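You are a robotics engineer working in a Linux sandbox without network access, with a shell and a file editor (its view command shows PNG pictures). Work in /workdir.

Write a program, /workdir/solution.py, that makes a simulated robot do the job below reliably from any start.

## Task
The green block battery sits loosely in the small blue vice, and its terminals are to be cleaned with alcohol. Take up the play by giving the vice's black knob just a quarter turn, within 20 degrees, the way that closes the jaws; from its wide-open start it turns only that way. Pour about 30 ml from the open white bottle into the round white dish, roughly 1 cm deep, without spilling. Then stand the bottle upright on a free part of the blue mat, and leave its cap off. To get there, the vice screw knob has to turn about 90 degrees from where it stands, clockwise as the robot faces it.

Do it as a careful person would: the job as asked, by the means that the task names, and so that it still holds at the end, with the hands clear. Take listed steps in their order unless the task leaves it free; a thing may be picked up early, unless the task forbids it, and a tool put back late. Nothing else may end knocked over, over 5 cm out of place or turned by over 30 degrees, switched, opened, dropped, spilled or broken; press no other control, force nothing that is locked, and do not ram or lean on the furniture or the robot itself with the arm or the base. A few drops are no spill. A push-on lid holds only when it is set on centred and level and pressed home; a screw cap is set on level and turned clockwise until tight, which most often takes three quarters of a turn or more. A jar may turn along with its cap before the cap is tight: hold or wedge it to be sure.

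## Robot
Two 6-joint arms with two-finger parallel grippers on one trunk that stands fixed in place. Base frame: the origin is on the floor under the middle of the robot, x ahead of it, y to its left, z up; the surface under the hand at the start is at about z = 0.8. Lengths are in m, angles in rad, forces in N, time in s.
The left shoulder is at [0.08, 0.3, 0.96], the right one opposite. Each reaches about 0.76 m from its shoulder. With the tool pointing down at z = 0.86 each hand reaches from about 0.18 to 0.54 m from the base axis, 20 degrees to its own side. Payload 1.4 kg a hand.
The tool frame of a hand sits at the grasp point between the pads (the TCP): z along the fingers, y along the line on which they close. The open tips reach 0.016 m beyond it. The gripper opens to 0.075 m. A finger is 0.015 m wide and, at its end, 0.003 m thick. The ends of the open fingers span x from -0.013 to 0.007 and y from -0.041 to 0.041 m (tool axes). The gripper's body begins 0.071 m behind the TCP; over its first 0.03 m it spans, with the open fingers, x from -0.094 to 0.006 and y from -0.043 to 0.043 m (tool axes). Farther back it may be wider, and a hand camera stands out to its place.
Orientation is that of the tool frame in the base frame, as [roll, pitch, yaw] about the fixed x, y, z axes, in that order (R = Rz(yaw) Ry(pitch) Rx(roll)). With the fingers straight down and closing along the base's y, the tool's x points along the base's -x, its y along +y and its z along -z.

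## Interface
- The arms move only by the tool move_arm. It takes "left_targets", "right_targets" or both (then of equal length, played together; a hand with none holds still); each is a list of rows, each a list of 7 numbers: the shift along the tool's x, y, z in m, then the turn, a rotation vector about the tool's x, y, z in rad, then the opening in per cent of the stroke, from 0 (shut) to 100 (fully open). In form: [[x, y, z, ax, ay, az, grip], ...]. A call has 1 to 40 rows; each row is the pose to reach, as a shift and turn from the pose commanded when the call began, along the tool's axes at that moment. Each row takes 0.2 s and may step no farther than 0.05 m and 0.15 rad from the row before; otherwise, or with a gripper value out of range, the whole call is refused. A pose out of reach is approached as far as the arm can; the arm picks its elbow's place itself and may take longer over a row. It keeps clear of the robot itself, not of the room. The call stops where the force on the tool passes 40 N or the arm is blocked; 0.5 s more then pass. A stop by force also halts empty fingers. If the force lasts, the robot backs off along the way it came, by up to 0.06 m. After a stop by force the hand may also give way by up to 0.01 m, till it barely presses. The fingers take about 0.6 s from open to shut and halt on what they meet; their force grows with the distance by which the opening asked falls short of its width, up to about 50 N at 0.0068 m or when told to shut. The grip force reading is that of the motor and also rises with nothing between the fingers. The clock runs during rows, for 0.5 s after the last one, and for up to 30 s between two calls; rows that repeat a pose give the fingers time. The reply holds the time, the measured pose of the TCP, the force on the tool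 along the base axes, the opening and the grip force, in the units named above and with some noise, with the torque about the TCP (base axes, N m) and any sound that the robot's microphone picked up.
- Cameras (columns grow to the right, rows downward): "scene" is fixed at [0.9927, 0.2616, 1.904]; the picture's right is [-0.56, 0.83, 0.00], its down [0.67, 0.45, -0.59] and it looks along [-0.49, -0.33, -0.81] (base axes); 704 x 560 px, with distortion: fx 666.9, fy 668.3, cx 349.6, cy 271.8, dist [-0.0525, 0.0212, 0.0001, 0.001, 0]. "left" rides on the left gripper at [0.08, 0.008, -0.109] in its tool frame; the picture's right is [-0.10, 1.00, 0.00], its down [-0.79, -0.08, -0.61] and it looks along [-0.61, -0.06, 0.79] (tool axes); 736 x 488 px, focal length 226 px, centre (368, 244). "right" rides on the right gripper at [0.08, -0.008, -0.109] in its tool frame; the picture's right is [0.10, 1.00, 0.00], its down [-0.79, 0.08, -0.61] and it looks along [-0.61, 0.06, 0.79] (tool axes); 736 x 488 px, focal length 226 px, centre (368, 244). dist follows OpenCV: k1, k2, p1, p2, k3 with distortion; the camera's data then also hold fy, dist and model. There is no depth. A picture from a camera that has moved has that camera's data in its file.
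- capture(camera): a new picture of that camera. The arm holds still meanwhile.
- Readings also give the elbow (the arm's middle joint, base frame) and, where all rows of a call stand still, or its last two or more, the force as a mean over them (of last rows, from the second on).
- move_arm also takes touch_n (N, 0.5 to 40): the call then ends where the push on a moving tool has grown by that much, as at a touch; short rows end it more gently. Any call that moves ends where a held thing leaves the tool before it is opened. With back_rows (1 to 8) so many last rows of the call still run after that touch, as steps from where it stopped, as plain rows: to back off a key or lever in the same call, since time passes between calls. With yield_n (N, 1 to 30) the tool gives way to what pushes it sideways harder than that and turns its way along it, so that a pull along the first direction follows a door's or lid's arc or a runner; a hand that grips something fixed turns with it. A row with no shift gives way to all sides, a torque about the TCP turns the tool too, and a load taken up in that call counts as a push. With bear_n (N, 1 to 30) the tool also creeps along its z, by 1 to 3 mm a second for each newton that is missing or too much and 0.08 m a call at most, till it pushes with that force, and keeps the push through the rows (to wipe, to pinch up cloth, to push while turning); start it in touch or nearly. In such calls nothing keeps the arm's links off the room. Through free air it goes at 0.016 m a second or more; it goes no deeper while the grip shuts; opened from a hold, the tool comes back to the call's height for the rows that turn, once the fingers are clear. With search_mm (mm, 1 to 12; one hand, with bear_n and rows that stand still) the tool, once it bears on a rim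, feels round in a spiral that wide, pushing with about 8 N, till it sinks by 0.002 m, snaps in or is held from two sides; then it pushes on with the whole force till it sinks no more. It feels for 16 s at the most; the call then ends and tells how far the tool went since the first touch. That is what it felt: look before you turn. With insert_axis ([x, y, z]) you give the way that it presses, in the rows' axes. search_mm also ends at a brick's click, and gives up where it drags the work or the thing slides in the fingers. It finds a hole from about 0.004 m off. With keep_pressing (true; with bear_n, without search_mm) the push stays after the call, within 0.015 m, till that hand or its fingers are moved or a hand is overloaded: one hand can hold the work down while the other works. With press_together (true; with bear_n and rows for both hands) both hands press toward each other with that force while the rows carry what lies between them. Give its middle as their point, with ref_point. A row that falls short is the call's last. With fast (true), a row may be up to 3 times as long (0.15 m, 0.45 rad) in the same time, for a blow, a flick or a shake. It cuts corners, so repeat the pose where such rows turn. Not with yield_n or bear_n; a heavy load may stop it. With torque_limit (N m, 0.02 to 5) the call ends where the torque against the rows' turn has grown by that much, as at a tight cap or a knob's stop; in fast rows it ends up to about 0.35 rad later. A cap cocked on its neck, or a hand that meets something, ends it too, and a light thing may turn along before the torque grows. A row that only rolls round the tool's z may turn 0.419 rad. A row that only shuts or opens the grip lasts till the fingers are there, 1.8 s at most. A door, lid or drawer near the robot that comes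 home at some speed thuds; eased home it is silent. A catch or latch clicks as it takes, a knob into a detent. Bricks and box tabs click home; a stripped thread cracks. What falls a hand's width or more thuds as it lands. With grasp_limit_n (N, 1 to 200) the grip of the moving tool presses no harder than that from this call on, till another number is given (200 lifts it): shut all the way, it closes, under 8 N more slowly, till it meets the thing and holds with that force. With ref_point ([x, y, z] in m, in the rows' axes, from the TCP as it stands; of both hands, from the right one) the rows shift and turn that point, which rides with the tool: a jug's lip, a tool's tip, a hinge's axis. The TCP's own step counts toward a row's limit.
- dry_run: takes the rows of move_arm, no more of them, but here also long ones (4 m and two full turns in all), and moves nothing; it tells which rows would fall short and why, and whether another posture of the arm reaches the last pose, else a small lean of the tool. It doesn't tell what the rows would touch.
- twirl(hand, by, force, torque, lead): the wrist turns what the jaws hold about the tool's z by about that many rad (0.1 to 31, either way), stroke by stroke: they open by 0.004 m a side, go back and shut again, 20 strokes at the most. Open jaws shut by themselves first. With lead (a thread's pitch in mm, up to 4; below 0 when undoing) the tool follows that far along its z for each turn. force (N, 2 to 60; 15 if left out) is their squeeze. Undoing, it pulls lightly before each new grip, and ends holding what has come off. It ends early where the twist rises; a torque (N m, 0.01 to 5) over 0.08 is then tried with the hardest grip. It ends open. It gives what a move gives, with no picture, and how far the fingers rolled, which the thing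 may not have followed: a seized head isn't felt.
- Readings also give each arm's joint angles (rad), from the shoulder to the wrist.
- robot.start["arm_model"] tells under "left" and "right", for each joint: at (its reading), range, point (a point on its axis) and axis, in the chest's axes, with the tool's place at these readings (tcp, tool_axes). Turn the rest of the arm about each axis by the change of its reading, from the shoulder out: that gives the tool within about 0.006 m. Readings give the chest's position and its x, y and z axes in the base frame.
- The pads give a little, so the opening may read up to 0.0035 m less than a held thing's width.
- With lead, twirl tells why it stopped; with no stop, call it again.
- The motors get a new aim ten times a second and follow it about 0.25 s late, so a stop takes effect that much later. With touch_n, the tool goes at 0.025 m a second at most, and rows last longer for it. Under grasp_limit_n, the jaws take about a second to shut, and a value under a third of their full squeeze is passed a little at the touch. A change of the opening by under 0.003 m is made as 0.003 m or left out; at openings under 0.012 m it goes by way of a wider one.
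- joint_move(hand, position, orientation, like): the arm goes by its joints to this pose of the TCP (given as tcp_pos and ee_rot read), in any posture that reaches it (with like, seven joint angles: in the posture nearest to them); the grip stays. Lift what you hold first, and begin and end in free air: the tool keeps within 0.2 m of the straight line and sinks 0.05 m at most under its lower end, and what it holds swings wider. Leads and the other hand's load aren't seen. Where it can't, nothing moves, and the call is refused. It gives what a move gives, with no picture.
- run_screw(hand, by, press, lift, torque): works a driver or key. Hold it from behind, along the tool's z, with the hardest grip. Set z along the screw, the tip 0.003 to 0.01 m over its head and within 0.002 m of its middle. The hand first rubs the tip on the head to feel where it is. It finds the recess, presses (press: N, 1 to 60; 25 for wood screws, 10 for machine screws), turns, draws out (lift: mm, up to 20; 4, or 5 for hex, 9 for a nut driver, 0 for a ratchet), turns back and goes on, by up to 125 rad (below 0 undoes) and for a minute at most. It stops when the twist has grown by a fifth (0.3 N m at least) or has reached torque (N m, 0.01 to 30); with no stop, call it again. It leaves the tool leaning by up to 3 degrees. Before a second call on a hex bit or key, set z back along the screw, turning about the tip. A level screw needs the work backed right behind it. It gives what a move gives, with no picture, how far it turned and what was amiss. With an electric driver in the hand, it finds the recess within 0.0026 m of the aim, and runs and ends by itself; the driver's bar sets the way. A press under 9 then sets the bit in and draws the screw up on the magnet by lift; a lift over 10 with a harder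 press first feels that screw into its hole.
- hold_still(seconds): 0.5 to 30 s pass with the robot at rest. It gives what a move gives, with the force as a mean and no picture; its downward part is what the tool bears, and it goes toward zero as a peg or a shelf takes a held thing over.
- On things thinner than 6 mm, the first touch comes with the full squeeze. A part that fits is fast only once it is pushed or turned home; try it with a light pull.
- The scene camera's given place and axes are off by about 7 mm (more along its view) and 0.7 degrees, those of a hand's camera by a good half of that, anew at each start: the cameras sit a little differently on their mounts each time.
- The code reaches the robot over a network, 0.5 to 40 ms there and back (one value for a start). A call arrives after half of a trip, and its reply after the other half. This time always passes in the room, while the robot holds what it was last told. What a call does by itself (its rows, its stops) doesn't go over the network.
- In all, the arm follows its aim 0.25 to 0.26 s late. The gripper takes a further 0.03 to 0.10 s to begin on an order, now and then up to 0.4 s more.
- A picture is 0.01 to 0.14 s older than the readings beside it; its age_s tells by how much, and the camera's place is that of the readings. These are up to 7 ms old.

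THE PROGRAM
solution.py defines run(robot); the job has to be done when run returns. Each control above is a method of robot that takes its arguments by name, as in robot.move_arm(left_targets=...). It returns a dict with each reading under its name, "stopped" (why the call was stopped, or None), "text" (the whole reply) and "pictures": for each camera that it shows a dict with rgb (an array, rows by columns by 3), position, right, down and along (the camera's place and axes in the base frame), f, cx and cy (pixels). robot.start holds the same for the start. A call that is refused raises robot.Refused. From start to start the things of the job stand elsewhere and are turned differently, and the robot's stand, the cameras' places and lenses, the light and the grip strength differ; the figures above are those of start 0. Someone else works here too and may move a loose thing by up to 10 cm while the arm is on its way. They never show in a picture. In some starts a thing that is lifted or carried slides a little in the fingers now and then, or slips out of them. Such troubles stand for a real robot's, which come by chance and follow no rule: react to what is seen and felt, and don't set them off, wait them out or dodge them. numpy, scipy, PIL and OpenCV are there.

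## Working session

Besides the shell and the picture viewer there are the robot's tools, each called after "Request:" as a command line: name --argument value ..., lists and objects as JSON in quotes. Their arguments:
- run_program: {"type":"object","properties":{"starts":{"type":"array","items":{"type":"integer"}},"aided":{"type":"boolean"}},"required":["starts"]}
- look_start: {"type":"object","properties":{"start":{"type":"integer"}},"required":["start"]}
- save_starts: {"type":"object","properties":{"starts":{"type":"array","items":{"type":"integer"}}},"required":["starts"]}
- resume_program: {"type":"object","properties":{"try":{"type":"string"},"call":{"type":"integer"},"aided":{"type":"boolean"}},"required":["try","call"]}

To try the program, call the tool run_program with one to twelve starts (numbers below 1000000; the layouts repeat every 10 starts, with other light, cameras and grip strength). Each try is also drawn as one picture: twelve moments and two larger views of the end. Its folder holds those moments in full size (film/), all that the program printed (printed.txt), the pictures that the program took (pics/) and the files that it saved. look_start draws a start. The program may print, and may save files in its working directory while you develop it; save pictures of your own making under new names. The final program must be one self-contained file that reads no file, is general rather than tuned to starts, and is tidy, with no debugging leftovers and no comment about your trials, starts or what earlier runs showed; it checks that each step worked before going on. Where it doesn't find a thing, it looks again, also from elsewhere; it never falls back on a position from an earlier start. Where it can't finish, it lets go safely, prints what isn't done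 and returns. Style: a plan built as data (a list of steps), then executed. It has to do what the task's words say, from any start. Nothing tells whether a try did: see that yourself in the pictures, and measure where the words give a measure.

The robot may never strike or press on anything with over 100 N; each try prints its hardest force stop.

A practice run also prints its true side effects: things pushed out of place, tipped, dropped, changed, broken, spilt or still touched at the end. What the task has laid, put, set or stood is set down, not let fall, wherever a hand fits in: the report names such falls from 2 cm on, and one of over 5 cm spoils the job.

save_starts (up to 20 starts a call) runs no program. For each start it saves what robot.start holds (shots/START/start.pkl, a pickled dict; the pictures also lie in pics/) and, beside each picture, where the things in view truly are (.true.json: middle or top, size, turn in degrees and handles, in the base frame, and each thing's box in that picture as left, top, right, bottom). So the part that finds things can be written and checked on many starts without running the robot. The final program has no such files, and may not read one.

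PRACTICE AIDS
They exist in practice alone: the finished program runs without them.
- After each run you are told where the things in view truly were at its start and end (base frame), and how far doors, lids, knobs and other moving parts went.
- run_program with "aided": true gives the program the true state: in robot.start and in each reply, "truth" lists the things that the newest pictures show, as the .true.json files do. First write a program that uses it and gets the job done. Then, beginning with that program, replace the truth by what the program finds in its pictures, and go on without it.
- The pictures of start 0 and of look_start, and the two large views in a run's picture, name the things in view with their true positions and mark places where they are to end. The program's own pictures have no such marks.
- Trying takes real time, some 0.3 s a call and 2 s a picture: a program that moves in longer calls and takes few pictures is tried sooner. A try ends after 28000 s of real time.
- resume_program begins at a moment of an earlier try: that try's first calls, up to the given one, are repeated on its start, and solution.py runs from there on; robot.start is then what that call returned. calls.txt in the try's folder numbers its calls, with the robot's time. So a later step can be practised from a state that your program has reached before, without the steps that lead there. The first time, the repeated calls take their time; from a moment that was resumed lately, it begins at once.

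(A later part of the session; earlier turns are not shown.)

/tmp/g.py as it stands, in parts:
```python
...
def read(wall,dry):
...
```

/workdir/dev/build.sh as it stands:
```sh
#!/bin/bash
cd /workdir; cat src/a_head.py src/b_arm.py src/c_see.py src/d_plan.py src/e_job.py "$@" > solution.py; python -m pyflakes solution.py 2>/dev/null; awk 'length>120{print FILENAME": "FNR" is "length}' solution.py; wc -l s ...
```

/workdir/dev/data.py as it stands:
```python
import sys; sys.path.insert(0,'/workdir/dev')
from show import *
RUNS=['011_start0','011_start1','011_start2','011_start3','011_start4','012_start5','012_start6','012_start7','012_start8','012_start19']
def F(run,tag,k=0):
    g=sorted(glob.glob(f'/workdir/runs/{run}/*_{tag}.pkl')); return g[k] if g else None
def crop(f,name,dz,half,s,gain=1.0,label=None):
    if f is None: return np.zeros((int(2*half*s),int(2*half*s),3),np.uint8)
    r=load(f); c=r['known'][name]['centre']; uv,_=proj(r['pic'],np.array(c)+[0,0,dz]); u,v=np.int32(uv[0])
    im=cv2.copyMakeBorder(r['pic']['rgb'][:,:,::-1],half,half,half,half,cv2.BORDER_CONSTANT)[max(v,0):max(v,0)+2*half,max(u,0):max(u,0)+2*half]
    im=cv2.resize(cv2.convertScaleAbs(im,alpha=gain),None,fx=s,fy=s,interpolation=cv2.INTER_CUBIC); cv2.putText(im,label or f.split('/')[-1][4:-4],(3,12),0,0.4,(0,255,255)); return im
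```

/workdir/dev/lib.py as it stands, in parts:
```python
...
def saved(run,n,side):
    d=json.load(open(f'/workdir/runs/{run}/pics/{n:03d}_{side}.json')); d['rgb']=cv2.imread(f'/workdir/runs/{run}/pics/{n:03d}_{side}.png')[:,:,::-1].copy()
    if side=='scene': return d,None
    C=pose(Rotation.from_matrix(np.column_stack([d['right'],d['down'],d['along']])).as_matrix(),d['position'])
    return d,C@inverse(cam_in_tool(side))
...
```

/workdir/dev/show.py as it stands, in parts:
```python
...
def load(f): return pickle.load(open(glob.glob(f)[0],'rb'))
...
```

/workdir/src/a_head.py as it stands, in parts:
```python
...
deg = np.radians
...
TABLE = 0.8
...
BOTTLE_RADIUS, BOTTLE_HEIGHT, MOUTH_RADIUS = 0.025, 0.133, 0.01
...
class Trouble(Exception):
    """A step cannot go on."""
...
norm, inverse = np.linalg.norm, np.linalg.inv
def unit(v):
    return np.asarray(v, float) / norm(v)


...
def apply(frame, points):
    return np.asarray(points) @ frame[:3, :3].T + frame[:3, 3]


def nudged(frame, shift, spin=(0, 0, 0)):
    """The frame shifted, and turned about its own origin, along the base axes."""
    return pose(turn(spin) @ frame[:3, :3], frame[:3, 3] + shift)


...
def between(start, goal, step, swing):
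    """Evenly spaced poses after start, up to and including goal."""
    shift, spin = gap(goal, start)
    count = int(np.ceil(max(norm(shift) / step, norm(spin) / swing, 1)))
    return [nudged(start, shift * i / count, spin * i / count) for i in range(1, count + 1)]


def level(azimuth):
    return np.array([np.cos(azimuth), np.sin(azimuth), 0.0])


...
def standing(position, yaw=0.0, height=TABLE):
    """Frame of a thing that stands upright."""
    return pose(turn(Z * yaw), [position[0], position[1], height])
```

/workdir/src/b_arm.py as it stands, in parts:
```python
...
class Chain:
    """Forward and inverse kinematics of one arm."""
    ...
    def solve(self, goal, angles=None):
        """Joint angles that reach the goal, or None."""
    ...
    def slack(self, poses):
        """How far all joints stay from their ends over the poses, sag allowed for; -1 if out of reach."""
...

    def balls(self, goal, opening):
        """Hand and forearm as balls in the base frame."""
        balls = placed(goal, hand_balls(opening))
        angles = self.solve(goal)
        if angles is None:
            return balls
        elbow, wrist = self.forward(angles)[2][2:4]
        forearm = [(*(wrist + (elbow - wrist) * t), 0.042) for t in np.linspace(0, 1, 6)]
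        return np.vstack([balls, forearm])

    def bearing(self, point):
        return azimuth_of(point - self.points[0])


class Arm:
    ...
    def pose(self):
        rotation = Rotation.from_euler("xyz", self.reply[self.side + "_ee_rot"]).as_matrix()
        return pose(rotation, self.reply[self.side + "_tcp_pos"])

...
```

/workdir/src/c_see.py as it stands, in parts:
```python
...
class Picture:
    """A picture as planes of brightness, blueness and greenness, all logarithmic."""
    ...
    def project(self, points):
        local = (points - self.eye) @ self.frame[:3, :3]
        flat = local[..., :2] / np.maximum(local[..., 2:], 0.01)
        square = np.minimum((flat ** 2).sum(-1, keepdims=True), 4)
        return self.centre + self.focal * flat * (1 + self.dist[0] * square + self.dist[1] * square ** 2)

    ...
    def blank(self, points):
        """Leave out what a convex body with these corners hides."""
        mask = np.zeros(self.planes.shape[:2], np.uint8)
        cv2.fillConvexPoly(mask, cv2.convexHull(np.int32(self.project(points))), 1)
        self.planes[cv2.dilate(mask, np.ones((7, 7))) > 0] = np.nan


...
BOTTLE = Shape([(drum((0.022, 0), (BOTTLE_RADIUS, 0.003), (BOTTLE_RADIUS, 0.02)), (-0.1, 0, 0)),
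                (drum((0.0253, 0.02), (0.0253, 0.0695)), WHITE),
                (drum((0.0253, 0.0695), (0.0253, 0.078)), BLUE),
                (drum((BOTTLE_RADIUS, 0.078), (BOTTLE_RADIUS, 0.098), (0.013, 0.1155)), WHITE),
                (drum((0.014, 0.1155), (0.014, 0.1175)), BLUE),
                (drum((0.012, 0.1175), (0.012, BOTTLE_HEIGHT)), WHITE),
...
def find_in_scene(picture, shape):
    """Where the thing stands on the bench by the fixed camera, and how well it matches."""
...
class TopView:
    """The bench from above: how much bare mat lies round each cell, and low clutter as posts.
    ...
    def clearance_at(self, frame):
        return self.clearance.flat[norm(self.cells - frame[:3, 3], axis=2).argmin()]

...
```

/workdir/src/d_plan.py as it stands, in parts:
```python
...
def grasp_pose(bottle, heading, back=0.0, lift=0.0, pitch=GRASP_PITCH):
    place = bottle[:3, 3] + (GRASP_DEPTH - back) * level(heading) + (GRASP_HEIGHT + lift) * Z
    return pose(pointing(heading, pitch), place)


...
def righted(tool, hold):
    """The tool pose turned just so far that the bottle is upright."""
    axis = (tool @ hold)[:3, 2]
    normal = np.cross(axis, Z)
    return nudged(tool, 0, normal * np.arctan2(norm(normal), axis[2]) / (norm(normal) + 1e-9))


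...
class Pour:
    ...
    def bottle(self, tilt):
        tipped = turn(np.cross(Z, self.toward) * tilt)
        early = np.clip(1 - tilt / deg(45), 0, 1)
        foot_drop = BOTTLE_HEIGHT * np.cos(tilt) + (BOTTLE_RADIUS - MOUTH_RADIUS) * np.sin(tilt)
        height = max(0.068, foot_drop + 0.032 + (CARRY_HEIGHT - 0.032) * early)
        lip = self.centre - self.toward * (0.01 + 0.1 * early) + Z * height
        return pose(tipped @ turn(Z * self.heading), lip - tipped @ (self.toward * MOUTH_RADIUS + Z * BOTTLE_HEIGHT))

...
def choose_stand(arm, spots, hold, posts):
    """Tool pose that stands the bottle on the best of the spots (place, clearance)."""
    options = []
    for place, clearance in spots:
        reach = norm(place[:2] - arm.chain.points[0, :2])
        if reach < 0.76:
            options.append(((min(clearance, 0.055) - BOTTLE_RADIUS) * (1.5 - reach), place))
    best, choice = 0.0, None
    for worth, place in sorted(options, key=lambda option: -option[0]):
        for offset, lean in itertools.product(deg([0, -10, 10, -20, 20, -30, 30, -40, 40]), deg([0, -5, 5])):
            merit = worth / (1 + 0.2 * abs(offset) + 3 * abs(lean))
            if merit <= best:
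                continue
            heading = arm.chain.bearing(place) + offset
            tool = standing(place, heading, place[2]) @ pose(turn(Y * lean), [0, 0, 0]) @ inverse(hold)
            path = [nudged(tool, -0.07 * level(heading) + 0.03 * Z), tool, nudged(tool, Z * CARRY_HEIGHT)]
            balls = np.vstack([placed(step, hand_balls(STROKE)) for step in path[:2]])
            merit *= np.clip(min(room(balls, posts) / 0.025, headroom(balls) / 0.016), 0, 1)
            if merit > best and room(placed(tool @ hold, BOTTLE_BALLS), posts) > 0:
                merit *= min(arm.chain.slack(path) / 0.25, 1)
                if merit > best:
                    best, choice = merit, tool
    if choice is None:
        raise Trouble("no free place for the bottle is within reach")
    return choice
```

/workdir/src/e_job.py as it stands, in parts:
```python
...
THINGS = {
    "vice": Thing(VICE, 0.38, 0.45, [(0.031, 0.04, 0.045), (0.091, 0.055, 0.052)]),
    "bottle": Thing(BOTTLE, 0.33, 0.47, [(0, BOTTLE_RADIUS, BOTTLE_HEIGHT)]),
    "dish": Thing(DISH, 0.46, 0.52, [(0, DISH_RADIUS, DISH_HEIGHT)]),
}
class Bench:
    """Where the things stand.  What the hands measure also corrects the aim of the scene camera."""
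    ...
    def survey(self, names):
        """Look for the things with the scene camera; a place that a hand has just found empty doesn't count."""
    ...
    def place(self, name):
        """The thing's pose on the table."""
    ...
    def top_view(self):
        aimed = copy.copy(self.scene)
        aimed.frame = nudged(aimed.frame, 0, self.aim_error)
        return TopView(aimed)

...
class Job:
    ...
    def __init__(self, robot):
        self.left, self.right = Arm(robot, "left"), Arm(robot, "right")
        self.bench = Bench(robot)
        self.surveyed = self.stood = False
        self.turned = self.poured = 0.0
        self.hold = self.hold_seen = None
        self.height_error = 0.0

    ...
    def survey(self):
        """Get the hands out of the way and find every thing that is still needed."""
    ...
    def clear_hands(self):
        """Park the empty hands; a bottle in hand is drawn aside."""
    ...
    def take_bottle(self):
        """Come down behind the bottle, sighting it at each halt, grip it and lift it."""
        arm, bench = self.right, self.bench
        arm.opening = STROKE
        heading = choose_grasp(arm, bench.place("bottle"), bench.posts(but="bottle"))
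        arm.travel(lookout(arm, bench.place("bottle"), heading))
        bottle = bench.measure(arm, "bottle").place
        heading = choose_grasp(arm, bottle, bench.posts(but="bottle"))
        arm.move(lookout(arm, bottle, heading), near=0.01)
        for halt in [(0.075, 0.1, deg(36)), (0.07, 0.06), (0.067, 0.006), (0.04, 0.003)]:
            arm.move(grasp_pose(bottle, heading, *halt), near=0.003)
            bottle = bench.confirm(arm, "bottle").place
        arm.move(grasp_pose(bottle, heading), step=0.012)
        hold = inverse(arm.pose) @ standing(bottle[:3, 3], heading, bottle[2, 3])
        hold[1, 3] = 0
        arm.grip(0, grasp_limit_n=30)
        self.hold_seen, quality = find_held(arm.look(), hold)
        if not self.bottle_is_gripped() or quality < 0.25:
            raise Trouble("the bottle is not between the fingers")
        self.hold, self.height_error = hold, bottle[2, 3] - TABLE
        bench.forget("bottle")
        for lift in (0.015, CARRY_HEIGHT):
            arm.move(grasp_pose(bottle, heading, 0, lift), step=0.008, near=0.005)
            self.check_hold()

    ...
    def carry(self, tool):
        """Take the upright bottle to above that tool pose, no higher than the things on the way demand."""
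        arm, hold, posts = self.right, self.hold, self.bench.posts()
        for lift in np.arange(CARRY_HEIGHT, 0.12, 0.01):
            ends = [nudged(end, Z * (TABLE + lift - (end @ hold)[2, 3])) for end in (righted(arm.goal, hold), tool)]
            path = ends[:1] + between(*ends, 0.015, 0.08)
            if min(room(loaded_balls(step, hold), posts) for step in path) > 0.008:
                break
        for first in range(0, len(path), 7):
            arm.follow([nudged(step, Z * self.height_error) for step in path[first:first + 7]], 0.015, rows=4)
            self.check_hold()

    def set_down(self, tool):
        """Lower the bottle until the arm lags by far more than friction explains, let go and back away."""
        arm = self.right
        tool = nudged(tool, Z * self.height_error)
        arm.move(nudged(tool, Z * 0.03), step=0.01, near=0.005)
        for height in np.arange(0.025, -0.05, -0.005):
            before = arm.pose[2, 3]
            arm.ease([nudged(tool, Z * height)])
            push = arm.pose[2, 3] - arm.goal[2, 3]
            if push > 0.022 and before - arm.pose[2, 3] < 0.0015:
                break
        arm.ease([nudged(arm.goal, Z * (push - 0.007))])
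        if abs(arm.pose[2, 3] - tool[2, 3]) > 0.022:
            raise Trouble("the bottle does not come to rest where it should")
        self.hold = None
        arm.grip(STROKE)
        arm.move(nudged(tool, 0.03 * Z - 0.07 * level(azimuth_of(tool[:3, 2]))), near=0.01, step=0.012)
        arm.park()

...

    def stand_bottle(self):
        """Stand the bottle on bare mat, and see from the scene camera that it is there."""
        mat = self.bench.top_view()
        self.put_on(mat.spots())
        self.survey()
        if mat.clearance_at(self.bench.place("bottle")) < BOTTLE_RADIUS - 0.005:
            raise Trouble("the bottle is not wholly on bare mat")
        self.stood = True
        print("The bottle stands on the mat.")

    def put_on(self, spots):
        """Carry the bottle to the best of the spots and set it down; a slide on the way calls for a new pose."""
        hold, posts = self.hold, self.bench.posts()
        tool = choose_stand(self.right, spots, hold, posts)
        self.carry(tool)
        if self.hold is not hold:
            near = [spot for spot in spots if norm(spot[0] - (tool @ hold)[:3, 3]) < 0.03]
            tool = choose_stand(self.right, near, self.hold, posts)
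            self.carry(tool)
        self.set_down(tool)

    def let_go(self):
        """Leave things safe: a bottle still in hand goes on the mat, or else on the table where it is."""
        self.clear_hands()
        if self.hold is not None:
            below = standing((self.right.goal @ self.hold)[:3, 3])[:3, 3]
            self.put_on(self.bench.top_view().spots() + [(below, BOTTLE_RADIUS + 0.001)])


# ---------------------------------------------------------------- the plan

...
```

Request:
run_program --starts '[24,17]' --aided true

```text
start 24: the program ran to its end; ended at 247 s after 312 calls; force stops 0; side effects: none; picture: runs/020_start24/film.png
truly, at the start (base frame, m): vice screw knob middle [0.489, 0.25, 0.828], turned to -0.0 degrees (shut 0.0, open 2340.0); alcohol bottle middle [0.576, -0.038, 0.866], turned 135.0 degrees; solvent dish middle [0.448, 0.076, 0.815], turned 106.0 degrees; blue bench mat middle [0.825, -0.23, 0.801], turned -90.0 degrees; vice jaw middle [0.555, 0.25, 0.833], slid to 0.0 (shut 0.0, open 0.026); small vice middle [0.56, 0.25, 0.826], turned -90.0 degrees; block battery middle [0.578, 0.252, 0.834], turned 107.0 degrees; lid middle [0.6, -0.15, 0.808], turned -90.0 degrees; wide heat-shrink sleeve middle [0.668, -0.36, 0.805], turned -25.0 degrees; wide heat-shrink sleeve middle [0.684, -0.322, 0.805], turned -80.0 degrees; curved tweezers middle [0.673, -0.166, 0.803], turned -90.0 degrees; tweezers leaf middle [0.673, -0.166, 0.807], turned to 5.0 degrees (shut 5.0, open 0.0); solid-core audio wire middle [0.731, -0.372, 0.803], turned -90.0 degrees; processor chip middle [0.75, -0.242, 0.811], turned -90.0 degrees; test cartridge middle [0.696, -0.49, 0.809], turned -90.0 degrees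; flux brush middle [0.709, 0.145, 0.807], turned -28.0 degrees
truly, at the end (base frame, m): vice screw knob middle [0.489, 0.25, 0.828], turned to 90.8 degrees (shut 0.0, open 2340.0); alcohol bottle middle [0.689, -0.007, 0.868], turned 131.0 degrees; solvent dish middle [0.448, 0.076, 0.815], turned 106.0 degrees; blue bench mat middle [0.825, -0.23, 0.801], turned -90.0 degrees
truly, parts that move: vice screw knob turns from 0 (shut) to 2340 (open) degrees: -0 at the start, -0 to 90.8 on the way, 90.8 at the end; vice jaw slides from 0 (shut) to 26 (open) mm: 0 at the start, 0 to 1 on the way, 1 at the end; tweezers leaf turns from 5 (shut) to 0 (open) degrees: 5 at the start, 5 to 5 on the way, 5 at the end; reset button slides from 0 (shut) to 2 (open) mm: -0 at the start, -0 to -0 on the way, -0 at the end; phase trimmer wheel turns from -130 (shut) to 130 (open) degrees: -0 at the start, -0 to -0 on the way, -0 at the end; upright blue capacitor turns from 0 (shut) to 68 (open) degrees: -0 at the start, -0 to -0 on the way, -0 at the end; hue trimmer wheel turns from -130 (shut) to 130 (open) degrees: -0 at the start, -0 to -0 on the way, -0 at the end; board power switch slides from 0 (shut) to 6 (open) mm: 0 at the start, 0 to 0 on the way, 0 at the end
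The knob is turned by 90 degrees.
The dish holds about 30 ml.
The bottle has slid in the fingers by 6 mm at its mouth.
The bottle has slid in the fingers by 6 mm at its mouth.
Could not stand the bottle on the mat: the right arm was stopped: out of reach.
Could not find the things: the right arm was stopped: out of reach.
Could not find the things: the right arm was stopped: out of reach.
Could not find the things: the right arm was stopped: out of reach.
Could not find the things: the right arm was stopped: out of reach.
Could not find the things: the right arm was stopped: out of reach.
The bottle has slid in the fingers by 7 mm at its mouth.
The bottle stands on the mat.
The job is done.

start 17: the program ran to its end; ended at 197 s after 249 calls; force stops 0; side effects: none; picture: runs/020_start17/film.png
truly, at the start (base frame, m): vice screw knob middle [0.489, 0.25, 0.828], turned to -0.0 degrees (shut 0.0, open 2340.0); alcohol bottle middle [0.411, -0.004, 0.866], turned 3.0 degrees; solvent dish middle [0.524, 0.048, 0.815], turned -112.0 degrees; blue bench mat middle [0.825, -0.23, 0.801], turned -90.0 degrees; vice jaw middle [0.555, 0.25, 0.833], slid to 0.0 (shut 0.0, open 0.026); small vice middle [0.56, 0.25, 0.826], turned -90.0 degrees; block battery middle [0.578, 0.252, 0.834], turned 107.0 degrees; lid middle [0.6, -0.15, 0.808], turned -90.0 degrees; wide heat-shrink sleeve middle [0.668, -0.36, 0.805], turned -25.0 degrees; wide heat-shrink sleeve middle [0.684, -0.322, 0.805], turned -80.0 degrees; thin heat-shrink sleeve middle [0.688, -0.252, 0.803], turned -70.0 degrees; curved tweezers middle [0.673, -0.166, 0.803], turned -90.0 degrees; tweezers leaf middle [0.673, -0.166, 0.807], turned to 5.0 degrees (shut 5.0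, open 0.0); processor chip middle [0.75, -0.242, 0.811], turned -90.0 degrees; test cartridge middle [0.696, -0.49, 0.809], turned -90.0 degrees; flux brush middle [0.709, 0.145, 0.807], turned -28.0 degrees
truly, at the end (base frame, m): vice screw knob middle [0.489, 0.25, 0.828], turned to 91.1 degrees (shut 0.0, open 2340.0); alcohol bottle middle [0.694, 0.026, 0.868], turned -16.0 degrees; solvent dish middle [0.524, 0.048, 0.815], turned -112.0 degrees; blue bench mat middle [0.825, -0.23, 0.801], turned -90.0 degrees
truly, parts that move: vice screw knob turns from 0 (shut) to 2340 (open) degrees: -0 at the start, -0 to 91.1 on the way, 91.1 at the end; vice jaw slides from 0 (shut) to 26 (open) mm: 0 at the start, 0 to 1 on the way, 1 at the end; tweezers leaf turns from 5 (shut) to 0 (open) degrees: 5 at the start, 5 to 5 on the way, 5 at the end; phase trimmer wheel turns from -130 (shut) to 130 (open) degrees: -0 at the start, -0 to -0 on the way, -0 at the end; upright blue capacitor turns from 0 (shut) to 68 (open) degrees: -0 at the start, -0 to -0 on the way, -0 at the end; hue trimmer wheel turns from -130 (shut) to 130 (open) degrees: -0 at the start, -0 to -0 on the way, -0 at the end
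The knob is turned by 90 degrees.
The dish holds about 26 ml.
The bottle stands on the mat.
The job is done.
```

```bash
cd /workdir; for s in 24 17; do grep -A60 choose_stand runs/020_start$s/log.txt | grep -v in_scene | cut -c1-170 | head -40; done
```

```text
 174.0 choose_stand [0.6975 0.02   0.802 ] head 27 1.83s
 178.5 find_held q 0.43 mouth [-6.3  0.2 -1.2] rot [ 0.  -4.7 -0.1] w 0.0477 0.05s
 181.0 find_held q 0.37 mouth [-4.1 -0.6 -4.6] rot [ 1.1 -2.3 -0.1] w 0.0477 0.05s
 181.0 choose_stand [0.6975 0.0125 0.802 ] head 26 2.44s
 190.7 find_held q 0.53 mouth [-1.8  0.2 -6.3] rot [-0.2 -1.6  0. ] w 0.0477 0.05s
 193.2 find_held q 0.51 mouth [-0.3 -0.5  0.4] rot [ 0.1  0.  -0. ] w 0.0477 0.05s
 196.1 find_held q 0.52 mouth [-0.1 -0.   0.5] rot [ 0.1 -0.   0. ] w 0.0477 0.05s
 198.7 find_held q 0.50 mouth [ 0.2 -0.5  0.3] rot [0.1 0.  0. ] w 0.0477 0.05s
 199.7 find_held q 0.50 mouth [-0.  -0.9  0.6] rot [ 0.1 -0.   0.1] w 0.0477 0.05s
 199.7 choose_stand [ 0.69   -0.0025  0.802 ] head 25 6.00s
 215.8 find_held q 0.51 mouth [ 0.2 -0.4  0.4] rot [ 0.1 -0.   0.1] w 0.0477 0.05s
 218.3 find_held q 0.51 mouth [ 0.2 -0.5  0.4] rot [ 0.1 -0.   0.1] w 0.0477 0.05s
 220.8 find_held q 0.52 mouth [-0.3 -0.6  0.3] rot [ 0.1 -0.1  0.1] w 0.0477 0.05s
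 223.5 find_held q 0.50 mouth [ 0.2 -0.6  0.9] rot [ 0.4 -0.2 -0. ] w 0.0477 0.05s
 224.6   down goal 34.6 pose [ 0.2 -0.2 32.1] [-0.2  0.5 -0. ] F [10.3, 3.8, 0.2] herr 4.6 [([0.683, -0.014, 0.894], 5)]
 225.3   down goal 29.6 pose [ 0.4 -0.  29.1] [-0.2  0.5 -0. ] F [2.2, 0.5, 1.0] herr 4.6 [([0.684, -0.014, 0.892], 5)]
 226.0   down goal 24.6 pose [-0.1 -0.2 24.3] [-0.2  0.5 -0. ] F [1.6, 0.0, 0.0] herr 4.6 [([0.683, -0.014, 0.887], 5)]
 226.8   down goal 19.6 pose [ 1.   0.5 23.8] [-0.   0.1 -0. ] F [1.3, -0.1, 1.6] herr 4.6 [([0.684, -0.013, 0.887], 5)]
 227.5   down goal 14.6 pose [ 0.9  1.1 18.2] [-0.   0.1  0.1] F [4.3, 1.6, 1.3] herr 4.6 [([0.684, -0.013, 0.881], 5)]
 228.2   down goal 9.6 pose [ 1.3  0.7 14.2] [-0.   0.1  0.1] F [-1.0, -0.4, 0.6] herr 4.6 [([0.684, -0.013, 0.877], 5)]
 229.0   down goal 4.6 pose [1.4 1.1 8. ] [-0.1  0.2  0.1] F [-2.7, -1.4, 2.3] herr 4.6 [([0.684, -0.012, 0.871], 5)]
 229.7   down goal -0.4 pose [2.7 2.2 7. ] [ 0.3 -0.5 -0.1] F [8.0, 3.5, 1.0] herr 4.6 [([0.686, -0.012, 0.87], 5)]
 230.4   down goal -5.4 pose [3.5 2.1 5.9] [ 0.4 -0.7 -0. ] F [-6.8, -4.0, 1.5] herr 4.6 [([0.687, -0.011, 0.87], 5)]
 231.2   down goal -10.4 pose [4.2 2.7 5.5] [ 0.5 -1.  -0. ] F [-5.3, -2.5, 1.9] herr 4.6 [([0.688, -0.011, 0.869], 4)]
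 231.9   down goal -15.4 pose [5.3 3.7 4.9] [ 0.7 -1.4  0.1] F [-11.8, -5.9, 4.0] herr 4.6 [([0.689, -0.01, 0.869], 3)]
 232.6   down goal -20.4 pose [7.1 4.6 4.4] [ 1.  -2.1 -0.1] F [-11.3, -5.1, 3.8] herr 4.6 [([0.691, -0.009, 0.869], 2)]
 233.4   down goal -2.6 pose [6.3 4.  5.6] [ 0.8 -1.7 -0.1] F [-7.8, -3.7, -0.4] herr 4.6 [([0.69, -0.01, 0.869], 2)]
 236.4   down goal 29.3 pose [-55.1 -24.8  15.2] [-0.5  1.2  0.1] F [8.3, 4.4, -1.1] herr 4.6 [([0.689, -0.007, 0.868], 0)]
 163.0 choose_stand [0.6975 0.02   0.802 ] head 27 1.35s
 166.9 find_held q 0.47 mouth [ 0.7  0.2 -0.1] rot [-0.2  0.6  0.1] w 0.048 0.05s
 169.1 find_held q 0.45 mouth [0.2 0.1 0.1] rot [-0.1  0.2  0.1] w 0.048 0.04s
 170.1   down goal 24.6 pose [ 2.1  0.9 31.3] [ 0.3 -0.3 -0.1] F [7.8, 2.8, 0.8] herr -5.4 [([0.692, 0.023, 0.904], 1)]
 170.8   down goal 24.6 pose [-1.   0.2 18.3] [-0.   0.4 -0.1] F [-2.1, -1.1, 0.0] herr -5.4 [([0.689, 0.022, 0.891], 0)]
 171.6   down goal 24.6 pose [-1.4 -0.1 15. ] [-0.2  0.3  0.1] F [-0.5, -1.0, -1.1] herr -5.4 [([0.689, 0.022, 0.888], 0)]
 172.4   down goal 24.6 pose [-0.7 -1.3 19.8] [-0.3  0.7  0.1] F [-6.1, -4.0, -2.4] herr -5.4 [([0.689, 0.022, 0.893], 1)]
 173.2   down goal 24.6 pose [-0.1 -0.5 22. ] [-0.2  0.4  0. ] F [-11.6, -6.8, -1.1] herr -5.4 [([0.689, 0.023, 0.894], 0)]
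 174.0   down goal 19.6 pose [ 0.1  0.2 22.7] [-0.1  0.1  0.1] F [-0.5, 0.0, -0.6] herr -5.4 [([0.69, 0.023, 0.895], 0)]
 174.7   down goal 14.6 pose [ 1.1  0.6 23.9] [ 0.1 -0.2  0. ] F [-3.1, -2.9, -0.5] herr -5.4 [([0.691, 0.023, 0.897], 0)]
 175.5   down goal 9.6 pose [ 2.5  0.4 23.2] [ 0.4 -0.7 -0. ] F [4.9, 2.3, 1.1] herr -5.4 [([0.692, 0.024, 0.896], 1)]
 176.3   down goal 4.6 pose [ 2.7  0.  19.9] [ 0.5 -1.   0.1] F [-3.6, -0.7, 0.7] herr -5.4 [([0.692, 0.024, 0.893], 1)]
 177.1   down goal -0.4 pose [ 2.3  1.2 18.2] [ 0.5 -1.   0.1] F [-1.1, -0.7, 0.6] herr -5.4 [([0.692, 0.024, 0.891], 1)]
 177.8   down goal -5.4 pose [ 2.5  1.1 12.8] [ 0.5 -1.   0.1] F [2.0, 0.8, 0.7] herr -5.4 [([0.692, 0.024, 0.886], 1)]
 178.6   down goal -10.4 pose [2.2 2.1 5.9] [ 0.4 -0.8  0.2] F [-9.9, -5.4, 1.7] herr -5.4 [([0.692, 0.024, 0.879], 1)]
 179.4   down goal -15.4 pose [2.7 1.1 2.9] [ 0.5 -1.   0.1] F [3.4, 1.5, 1.7] herr -5.4 [([0.692, 0.024, 0.876], 1)]
 180.2   down goal -20.4 pose [ 2.7  1.1 -0.8] [ 0.5 -1.   0.1] F [0.8, 0.1, 0.3] herr -5.4 [([0.692, 0.024, 0.872], 1)]
 181.1   down goal -25.4 pose [ 3.4  1.  -4.8] [ 0.6 -1.1  0.1] F [-11.9, -5.6, 1.9] herr -5.4 [([0.693, 0.024, 0.869], 1)]
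 181.8   down goal -30.4 pose [ 4.3  2.1 -4. ] [ 0.9 -1.7  0.1] F [2.6, 0.3, 1.6] herr -5.4 [([0.694, 0.025, 0.869], 2)]
 182.6   down goal -11.0 pose [ 4.4  0.8 -3.2] [ 0.7 -1.4 -0. ] F [4.6, 3.1, -3.5] herr -5.4 [([0.693, 0.025, 0.869], 1)]
 185.7   down goal 19.5 pose [-51.  -26.4  25.8] [ 0.2 -0.7  0. ] F [7.4, 3.4, -1.0] herr -5.4 [([0.694, 0.026, 0.868], 0)]
```

```bash
cd /workdir; awk '$2>178 && $2<193' runs/020_start24/calls.txt | tr '\n' ';'; ls runs/020_start24/pics | grep scene.png | tr '\n' ' '; cd dev; cat > t_far.py <<'EOF'
from lib import *
st=pickle.load(open('/workdir/runs/011_start4/start.pickle','rb')); ch=Chain(st,'right'); print(ch.low,ch.high)
for pitch in (20,25,30,35,40):
  for spot in ((0.6975,0.02),(0.68,0.0),(0.68,-0.05)):
    p=np.array([*spot,0.802]); h=ch.bearing(p); T=grasp_pose(standing(p,0,0.802),h,0,0.045,deg(pitch))
    print(pitch,spot,[None if (a:=ch.solve(nudged(T,Z*dz))) is None else round(min((a-ch.low).min(),(ch.high-a).min()),2) for dz in (0,0.02,0.04,0.06,0.08)],ch.solve(T))
import glob
n=int(sorted(glob.glob('/workdir/runs/020_start24/pics/*scene.png'))[2].split('/')[-1][:3])
d,_=saved('020_start24',n,'scene'); tv=TopView(Picture(d))
im=np.nan_to_num(cv2.remap(d['rgb'][:,:,::-1].copy(),Picture(d).project(tv.cells).astype(np.float32),None,cv2.INTER_LINEAR))
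for t,c in ((0.028,(0,0,255)),(0.033,(0,255,255)),(0.04,(0,255,0))): im[tv.clearance>t]=c
cv2.imwrite('/tmp/k.png',cv2.resize(im[90:230,50:350],None,fx=4,fy=4,interpolation=cv2.INTER_NEAREST))
EOF
python t_far.py
```

```text
239 178.5 s move_arm;240 178.5 s capture;241 179.9 s move_arm;242 181.0 s move_arm;243 181.0 s capture;244 184.5 s move_arm;245 185.2 s move_arm;246 186.0 s move_arm;247 186.7 s move_arm;248 187.5 s move_arm;249 188.2 s move_arm;250 189.6 s move_arm;251 190.7 s move_arm;252 190.7 s capture;253 192.1 s move_arm;000_scene.png 013_scene.png 290_scene.png 341_scene.png [-2.5831 -1.5359  0.0349 -1.5359  0.0349 -2.0595] [3.0194 2.0595 3.0543 1.5359 3.1067 2.0595]
20 (0.6975, 0.02) [np.float64(0.83), np.float64(0.79), np.float64(0.73), np.float64(0.65), np.float64(0.53)] [ 0.4652  1.1134  0.8654 -0.0592  1.5709 -0.0001]
20 (0.68, 0.0) [np.float64(1.08), np.float64(1.05), np.float64(1.01), np.float64(0.96), np.float64(0.89)] [ 0.4507  0.9811  1.1208 -0.1822  1.5709 -0.0001]
20 (0.68, -0.05) [np.float64(1.17), np.float64(1.2), np.float64(1.19), np.float64(1.14), np.float64(1.09)] [ 0.3833  0.8927  1.2879 -0.261   1.5709 -0.0001]
25 (0.6975, 0.02) [np.float64(0.61), np.float64(0.53), np.float64(0.38), None, None] [ 0.4652  1.1881  0.6475  0.1711  1.5709 -0.0001]
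25 (0.68, 0.0) [np.float64(0.94), np.float64(0.9), np.float64(0.84), np.float64(0.76), np.float64(0.66)] [ 0.4507  1.0179  0.9775  0.0115  1.5709 -0.0001]
25 (0.68, -0.05) [np.float64(1.14), np.float64(1.1), np.float64(1.05), np.float64(0.99), np.float64(0.92)] [ 0.3833  0.916   1.1699 -0.0792  1.5709 -0.0001]
30 (0.6975, 0.02) [None, None, None, None, None] None
30 (0.68, 0.0) [np.float64(0.75), np.float64(0.67), np.float64(0.56), np.float64(0.39), None] [ 0.4507  1.0856  0.781   0.227   1.5709 -0.0001]
30 (0.68, -0.05) [np.float64(0.98), np.float64(0.93), np.float64(0.86), np.float64(0.78), np.float64(0.67)] [ 0.3833  0.9623  1.0149  0.1168  1.5709 -0.0001]
35 (0.6975, 0.02) [None, None, None, None, None] None
35 (0.68, 0.0) [np.float64(0.33), None, None, None, None] [ 0.4507  1.263   0.3698  0.5477  1.5709 -0.0001]
35 (0.68, -0.05) [np.float64(0.77), np.float64(0.69), np.float64(0.58), np.float64(0.39), None] [ 0.3833  1.0399  0.8064  0.3348  1.5709 -0.0001]
40 (0.6975, 0.02) [None, None, None, None, None] None
40 (0.68, 0.0) [None, None, None, None, None] None
40 (0.68, -0.05) [np.float64(0.36), None, None, None, None] [ 0.3833  1.2205  0.397   0.6506  1.5709 -0.0001]
```

View /tmp/k.png

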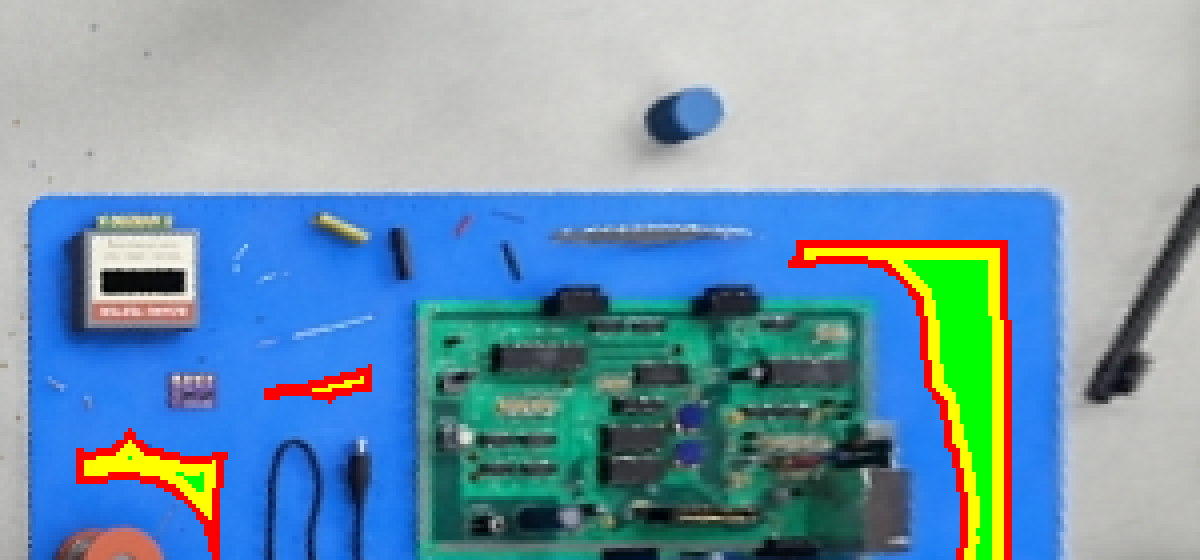

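```bash
cd /workdir; python - <<'EOF'
p='src/e_job.py'; s=open(p).read()
def rep(a,b):
    global s
    assert s.count(a)==1,(s.count(a),a); s=s.replace(a,b)
rep("if push > 0.022 and before","if push > 0.027 and before")
rep("np.arange(0.025, -0.05, -0.005)","np.arange(0.025, -0.056, -0.005)")
rep('''            ends = [nudged(end, Z * (TABLE + lift - (end @ hold)[2, 3])) for end in (righted(arm.goal, hold), tool)]
            path = ends[:1] + between(*ends, 0.015, 0.08)
''','''            start, end = (nudged(at, Z * (TABLE + lift - (at @ hold)[2, 3])) for at in (righted(arm.goal, hold), tool))
            path = [arm.chain.drawn_in(start)]
            path += between(path[0], end, 0.015, 0.08)
''')
old=s[s.index("    def stand_bottle(self):"):s.index("# ---------------------------------------------------------------- the plan")]
new='''    def stand_bottle(self):
        """Stand the bottle on bare mat, and see from the scene camera that it is there."""
        self.bench.survey([])
        mat = self.bench.top_view()
        self.put_down(mat.spots())
        self.survey()
        if mat.clearance_at(self.bench.place("bottle")) < BOTTLE_RADIUS - 0.005:
            raise Trouble("the bottle is not wholly on bare mat")
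        self.stood = True
        print("The bottle stands on the mat.")

    def put_down(self, spots):
        """Set the bottle on the best of the spots, else where it was taken; a slide calls for a new pose."""
        spots, posts = spots + [(self.taken_from, BOTTLE_RADIUS + 0.0001)], self.bench.posts()
        for _ in range(3):
            hold = self.hold
            tool = choose_stand(self.right, spots, hold, posts)
            self.carry(tool)
            if self.hold is hold:
                break
        self.set_down(tool)

    def let_go(self):
        """Leave things safe: the hands parked, and a bottle still in hand set down."""
        self.clear_hands()
        if self.hold is not None:
            self.put_down(self.bench.top_view().spots())


'''
s=s.replace(old,new)
rep("self.hold = self.hold_seen = None","self.hold = self.hold_seen = self.taken_from = None")
rep('''        self.hold, self.height_error = hold, bottle[2, 3] - TABLE
''','''        self.hold, self.height_error = hold, bottle[2, 3] - TABLE
        self.taken_from = bench.place("bottle")[:3, 3]
''')
open(p,'w').write(s)

p='src/b_arm.py'; s=open(p).read()
rep('''    def balls(self, goal''','''    def drawn_in(self, goal):
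        """The goal, or a pose a little nearer to the shoulder where it lies at the end of the arm's reach."""
        inward = -level(self.bearing(goal[:3, 3]))
        nearer = (nudged(goal, inward * distance) for distance in np.arange(0, 0.06, 0.01))
        return next((tool for tool in nearer if self.slack([nudged(tool, -0.02 * inward)]) > 0), goal)

    def balls(self, goal''')
open(p,'w').write(s)

p='src/d_plan.py'; s=open(p).read()
rep("min(clearance, 0.055)","min(clearance, 0.05)")
rep("deg([0, -10, 10, -20, 20, -30, 30, -40, 40]), deg([0, -5, 5])","deg([0, -15, 15, -30, 30]), deg([0, -4, 4, -8, 8])")
rep("merit *= min(arm.chain.slack(path) / 0.25, 1)","merit *= np.clip((arm.chain.slack(path) - 0.2) / 0.55, 0, 1) ** 2")
open(p,'w').write(s)
EOF
cd dev; cat > t_stand.py <<'EOF'
from lib import *
import types,glob
for run in RUNS:
    st=pickle.load(open(f'/workdir/runs/{run}/start.pickle','rb')); arm=types.SimpleNamespace(chain=Chain(st,'right'))
    r=load(F(run,'park_scene')); K=r['known']; pic=Picture(r['pic'])
    b=Bench(None); b.scene=pic
    for n,k in (('vice','vice screw knob'),('dish','solvent dish'),('bottle','alcohol bottle')):
        b.measured[n]=standing(K[k]['centre']); g,_=find_in_scene(pic,THINGS[n].shape) if n=='dish' else (None,0)
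        if g is not None: b.aim_errors[n]=np.cross(*[unit(f[:3,3]-pic.eye) for f in (g,b.measured[n])])
    home=b.measured.pop('bottle')[:3,3]; pic.blank(apply(standing(home),np.vstack(BOTTLE.corners))); tv=b.top_view(); posts=b.posts(); out=[]
    M=np.array(K['blue bench mat']['centre'])
    for extra,down in ((0,0),(8,0.01),(15,0.02),(-6,0.005)):
        hold=inverse(grasp_pose(standing([0,0]),0,0,down,deg(25+extra)))@standing([0,0])
        t=time.time(); T=choose_stand(arm,tv.spots()+[(home,BOTTLE_RADIUS+0.0001)],hold,posts); B=T@hold
        out.append(f"{(1000*(B[:2,3]-M[:2]+[0.18,-0.32])).round()} c{1000*tv.clearance_at(B):.0f} lean{np.degrees(np.arccos(min(1,B[2,2]))):.0f} s{arm.chain.slack([nudged(T,Z*0.045)]):.2f} {time.time()-t:.1f}s")
    print(run,M[:2],' | '.join(out))
EOF
python t_stand.py
```

```text
011_start0 [ 0.775 -0.33 ] [ 50. -75.] c50 lean0 s0.96 0.1s | [ 50. -60.] c50 lean0 s1.05 0.1s | [ 50. -75.] c50 lean0 s0.82 0.0s | [ 50. -68.] c50 lean4 s0.95 0.3s
011_start1 [ 0.775 -0.23 ] [ 58. -70.] c54 lean0 s1.00 0.0s | [ 50. -78.] c48 lean0 s0.74 0.9s | [ 58. -70.] c54 lean8 s0.77 3.7s | [ 58. -70.] c54 lean4 s1.01 0.1s
011_start2 [ 0.775 -0.28 ] [ 58. -73.] c52 lean0 s1.20 0.0s | [ 58. -73.] c52 lean0 s0.90 0.0s | [ 58. -73.] c52 lean4 s0.77 1.6s | [ 58. -73.] c52 lean4 s1.21 0.2s
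011_start3 [ 0.725 -0.23 ] [ 55. -70.] c52 lean0 s1.31 0.0s | [ 55. -70.] c52 lean0 s1.11 0.0s | [ 55. -70.] c52 lean0 s0.76 0.0s | [ 55. -70.] c52 lean4 s1.28 0.2s
011_start4 [ 0.825 -0.23 ] [ 45. -93.] c42 lean0 s0.73 2.4s | [ 45. -93.] c42 lean8 s0.83 5.1s | [  38. -153.] c35 lean8 s0.85 9.1s | [ 53. -78.] c50 lean0 s0.80 1.3s
012_start5 [ 0.775 -0.28 ] [ 58. -58.] c55 lean0 s1.15 0.0s | [ 58. -58.] c55 lean0 s0.83 0.0s | [ 58. -65.] c49 lean4 s0.73 1.8s | [ 58. -58.] c55 lean4 s1.16 0.1s
012_start6 [ 0.775 -0.28 ] [ 50. -73.] c50 lean0 s1.25 0.0s | [ 50. -73.] c50 lean0 s0.97 0.0s | [ 50. -73.] c50 lean4 s0.86 1.2s | [ 50. -73.] c50 lean4 s1.25 0.1s
012_start7 [ 0.825 -0.23 ] [ 45. -93.] c40 lean0 s0.74 2.7s | [ 45. -93.] c40 lean8 s0.83 5.2s | [  45. -153.] c35 lean8 s0.77 8.4s | [ 53. -70.] c48 lean0 s0.75 1.7s
012_start8 [ 0.775 -0.23 ] [ 58. -70.] c52 lean0 s1.00 0.0s | [ 50. -78.] c48 lean0 s0.74 0.8s | [ 58. -70.] c52 lean8 s0.77 3.2s | [ 58. -70.] c52 lean4 s1.01 0.1s
012_start19 [ 0.775 -0.28 ] [ 58. -73.] c53 lean0 s1.20 0.0s | [ 58. -73.] c53 lean0 s0.90 0.0s | [ 58. -73.] c53 lean4 s0.77 1.5s | [ 58. -73.] c53 lean4 s1.21 0.2s
```

```bash
cd /workdir; dev/build.sh dev/trace.py | tail -1; dev/build.sh | tail -5; dev/build.sh dev/trace.py | tail -1
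```

```text
1339 solution.py
1285 solution.py
1339 solution.py
```

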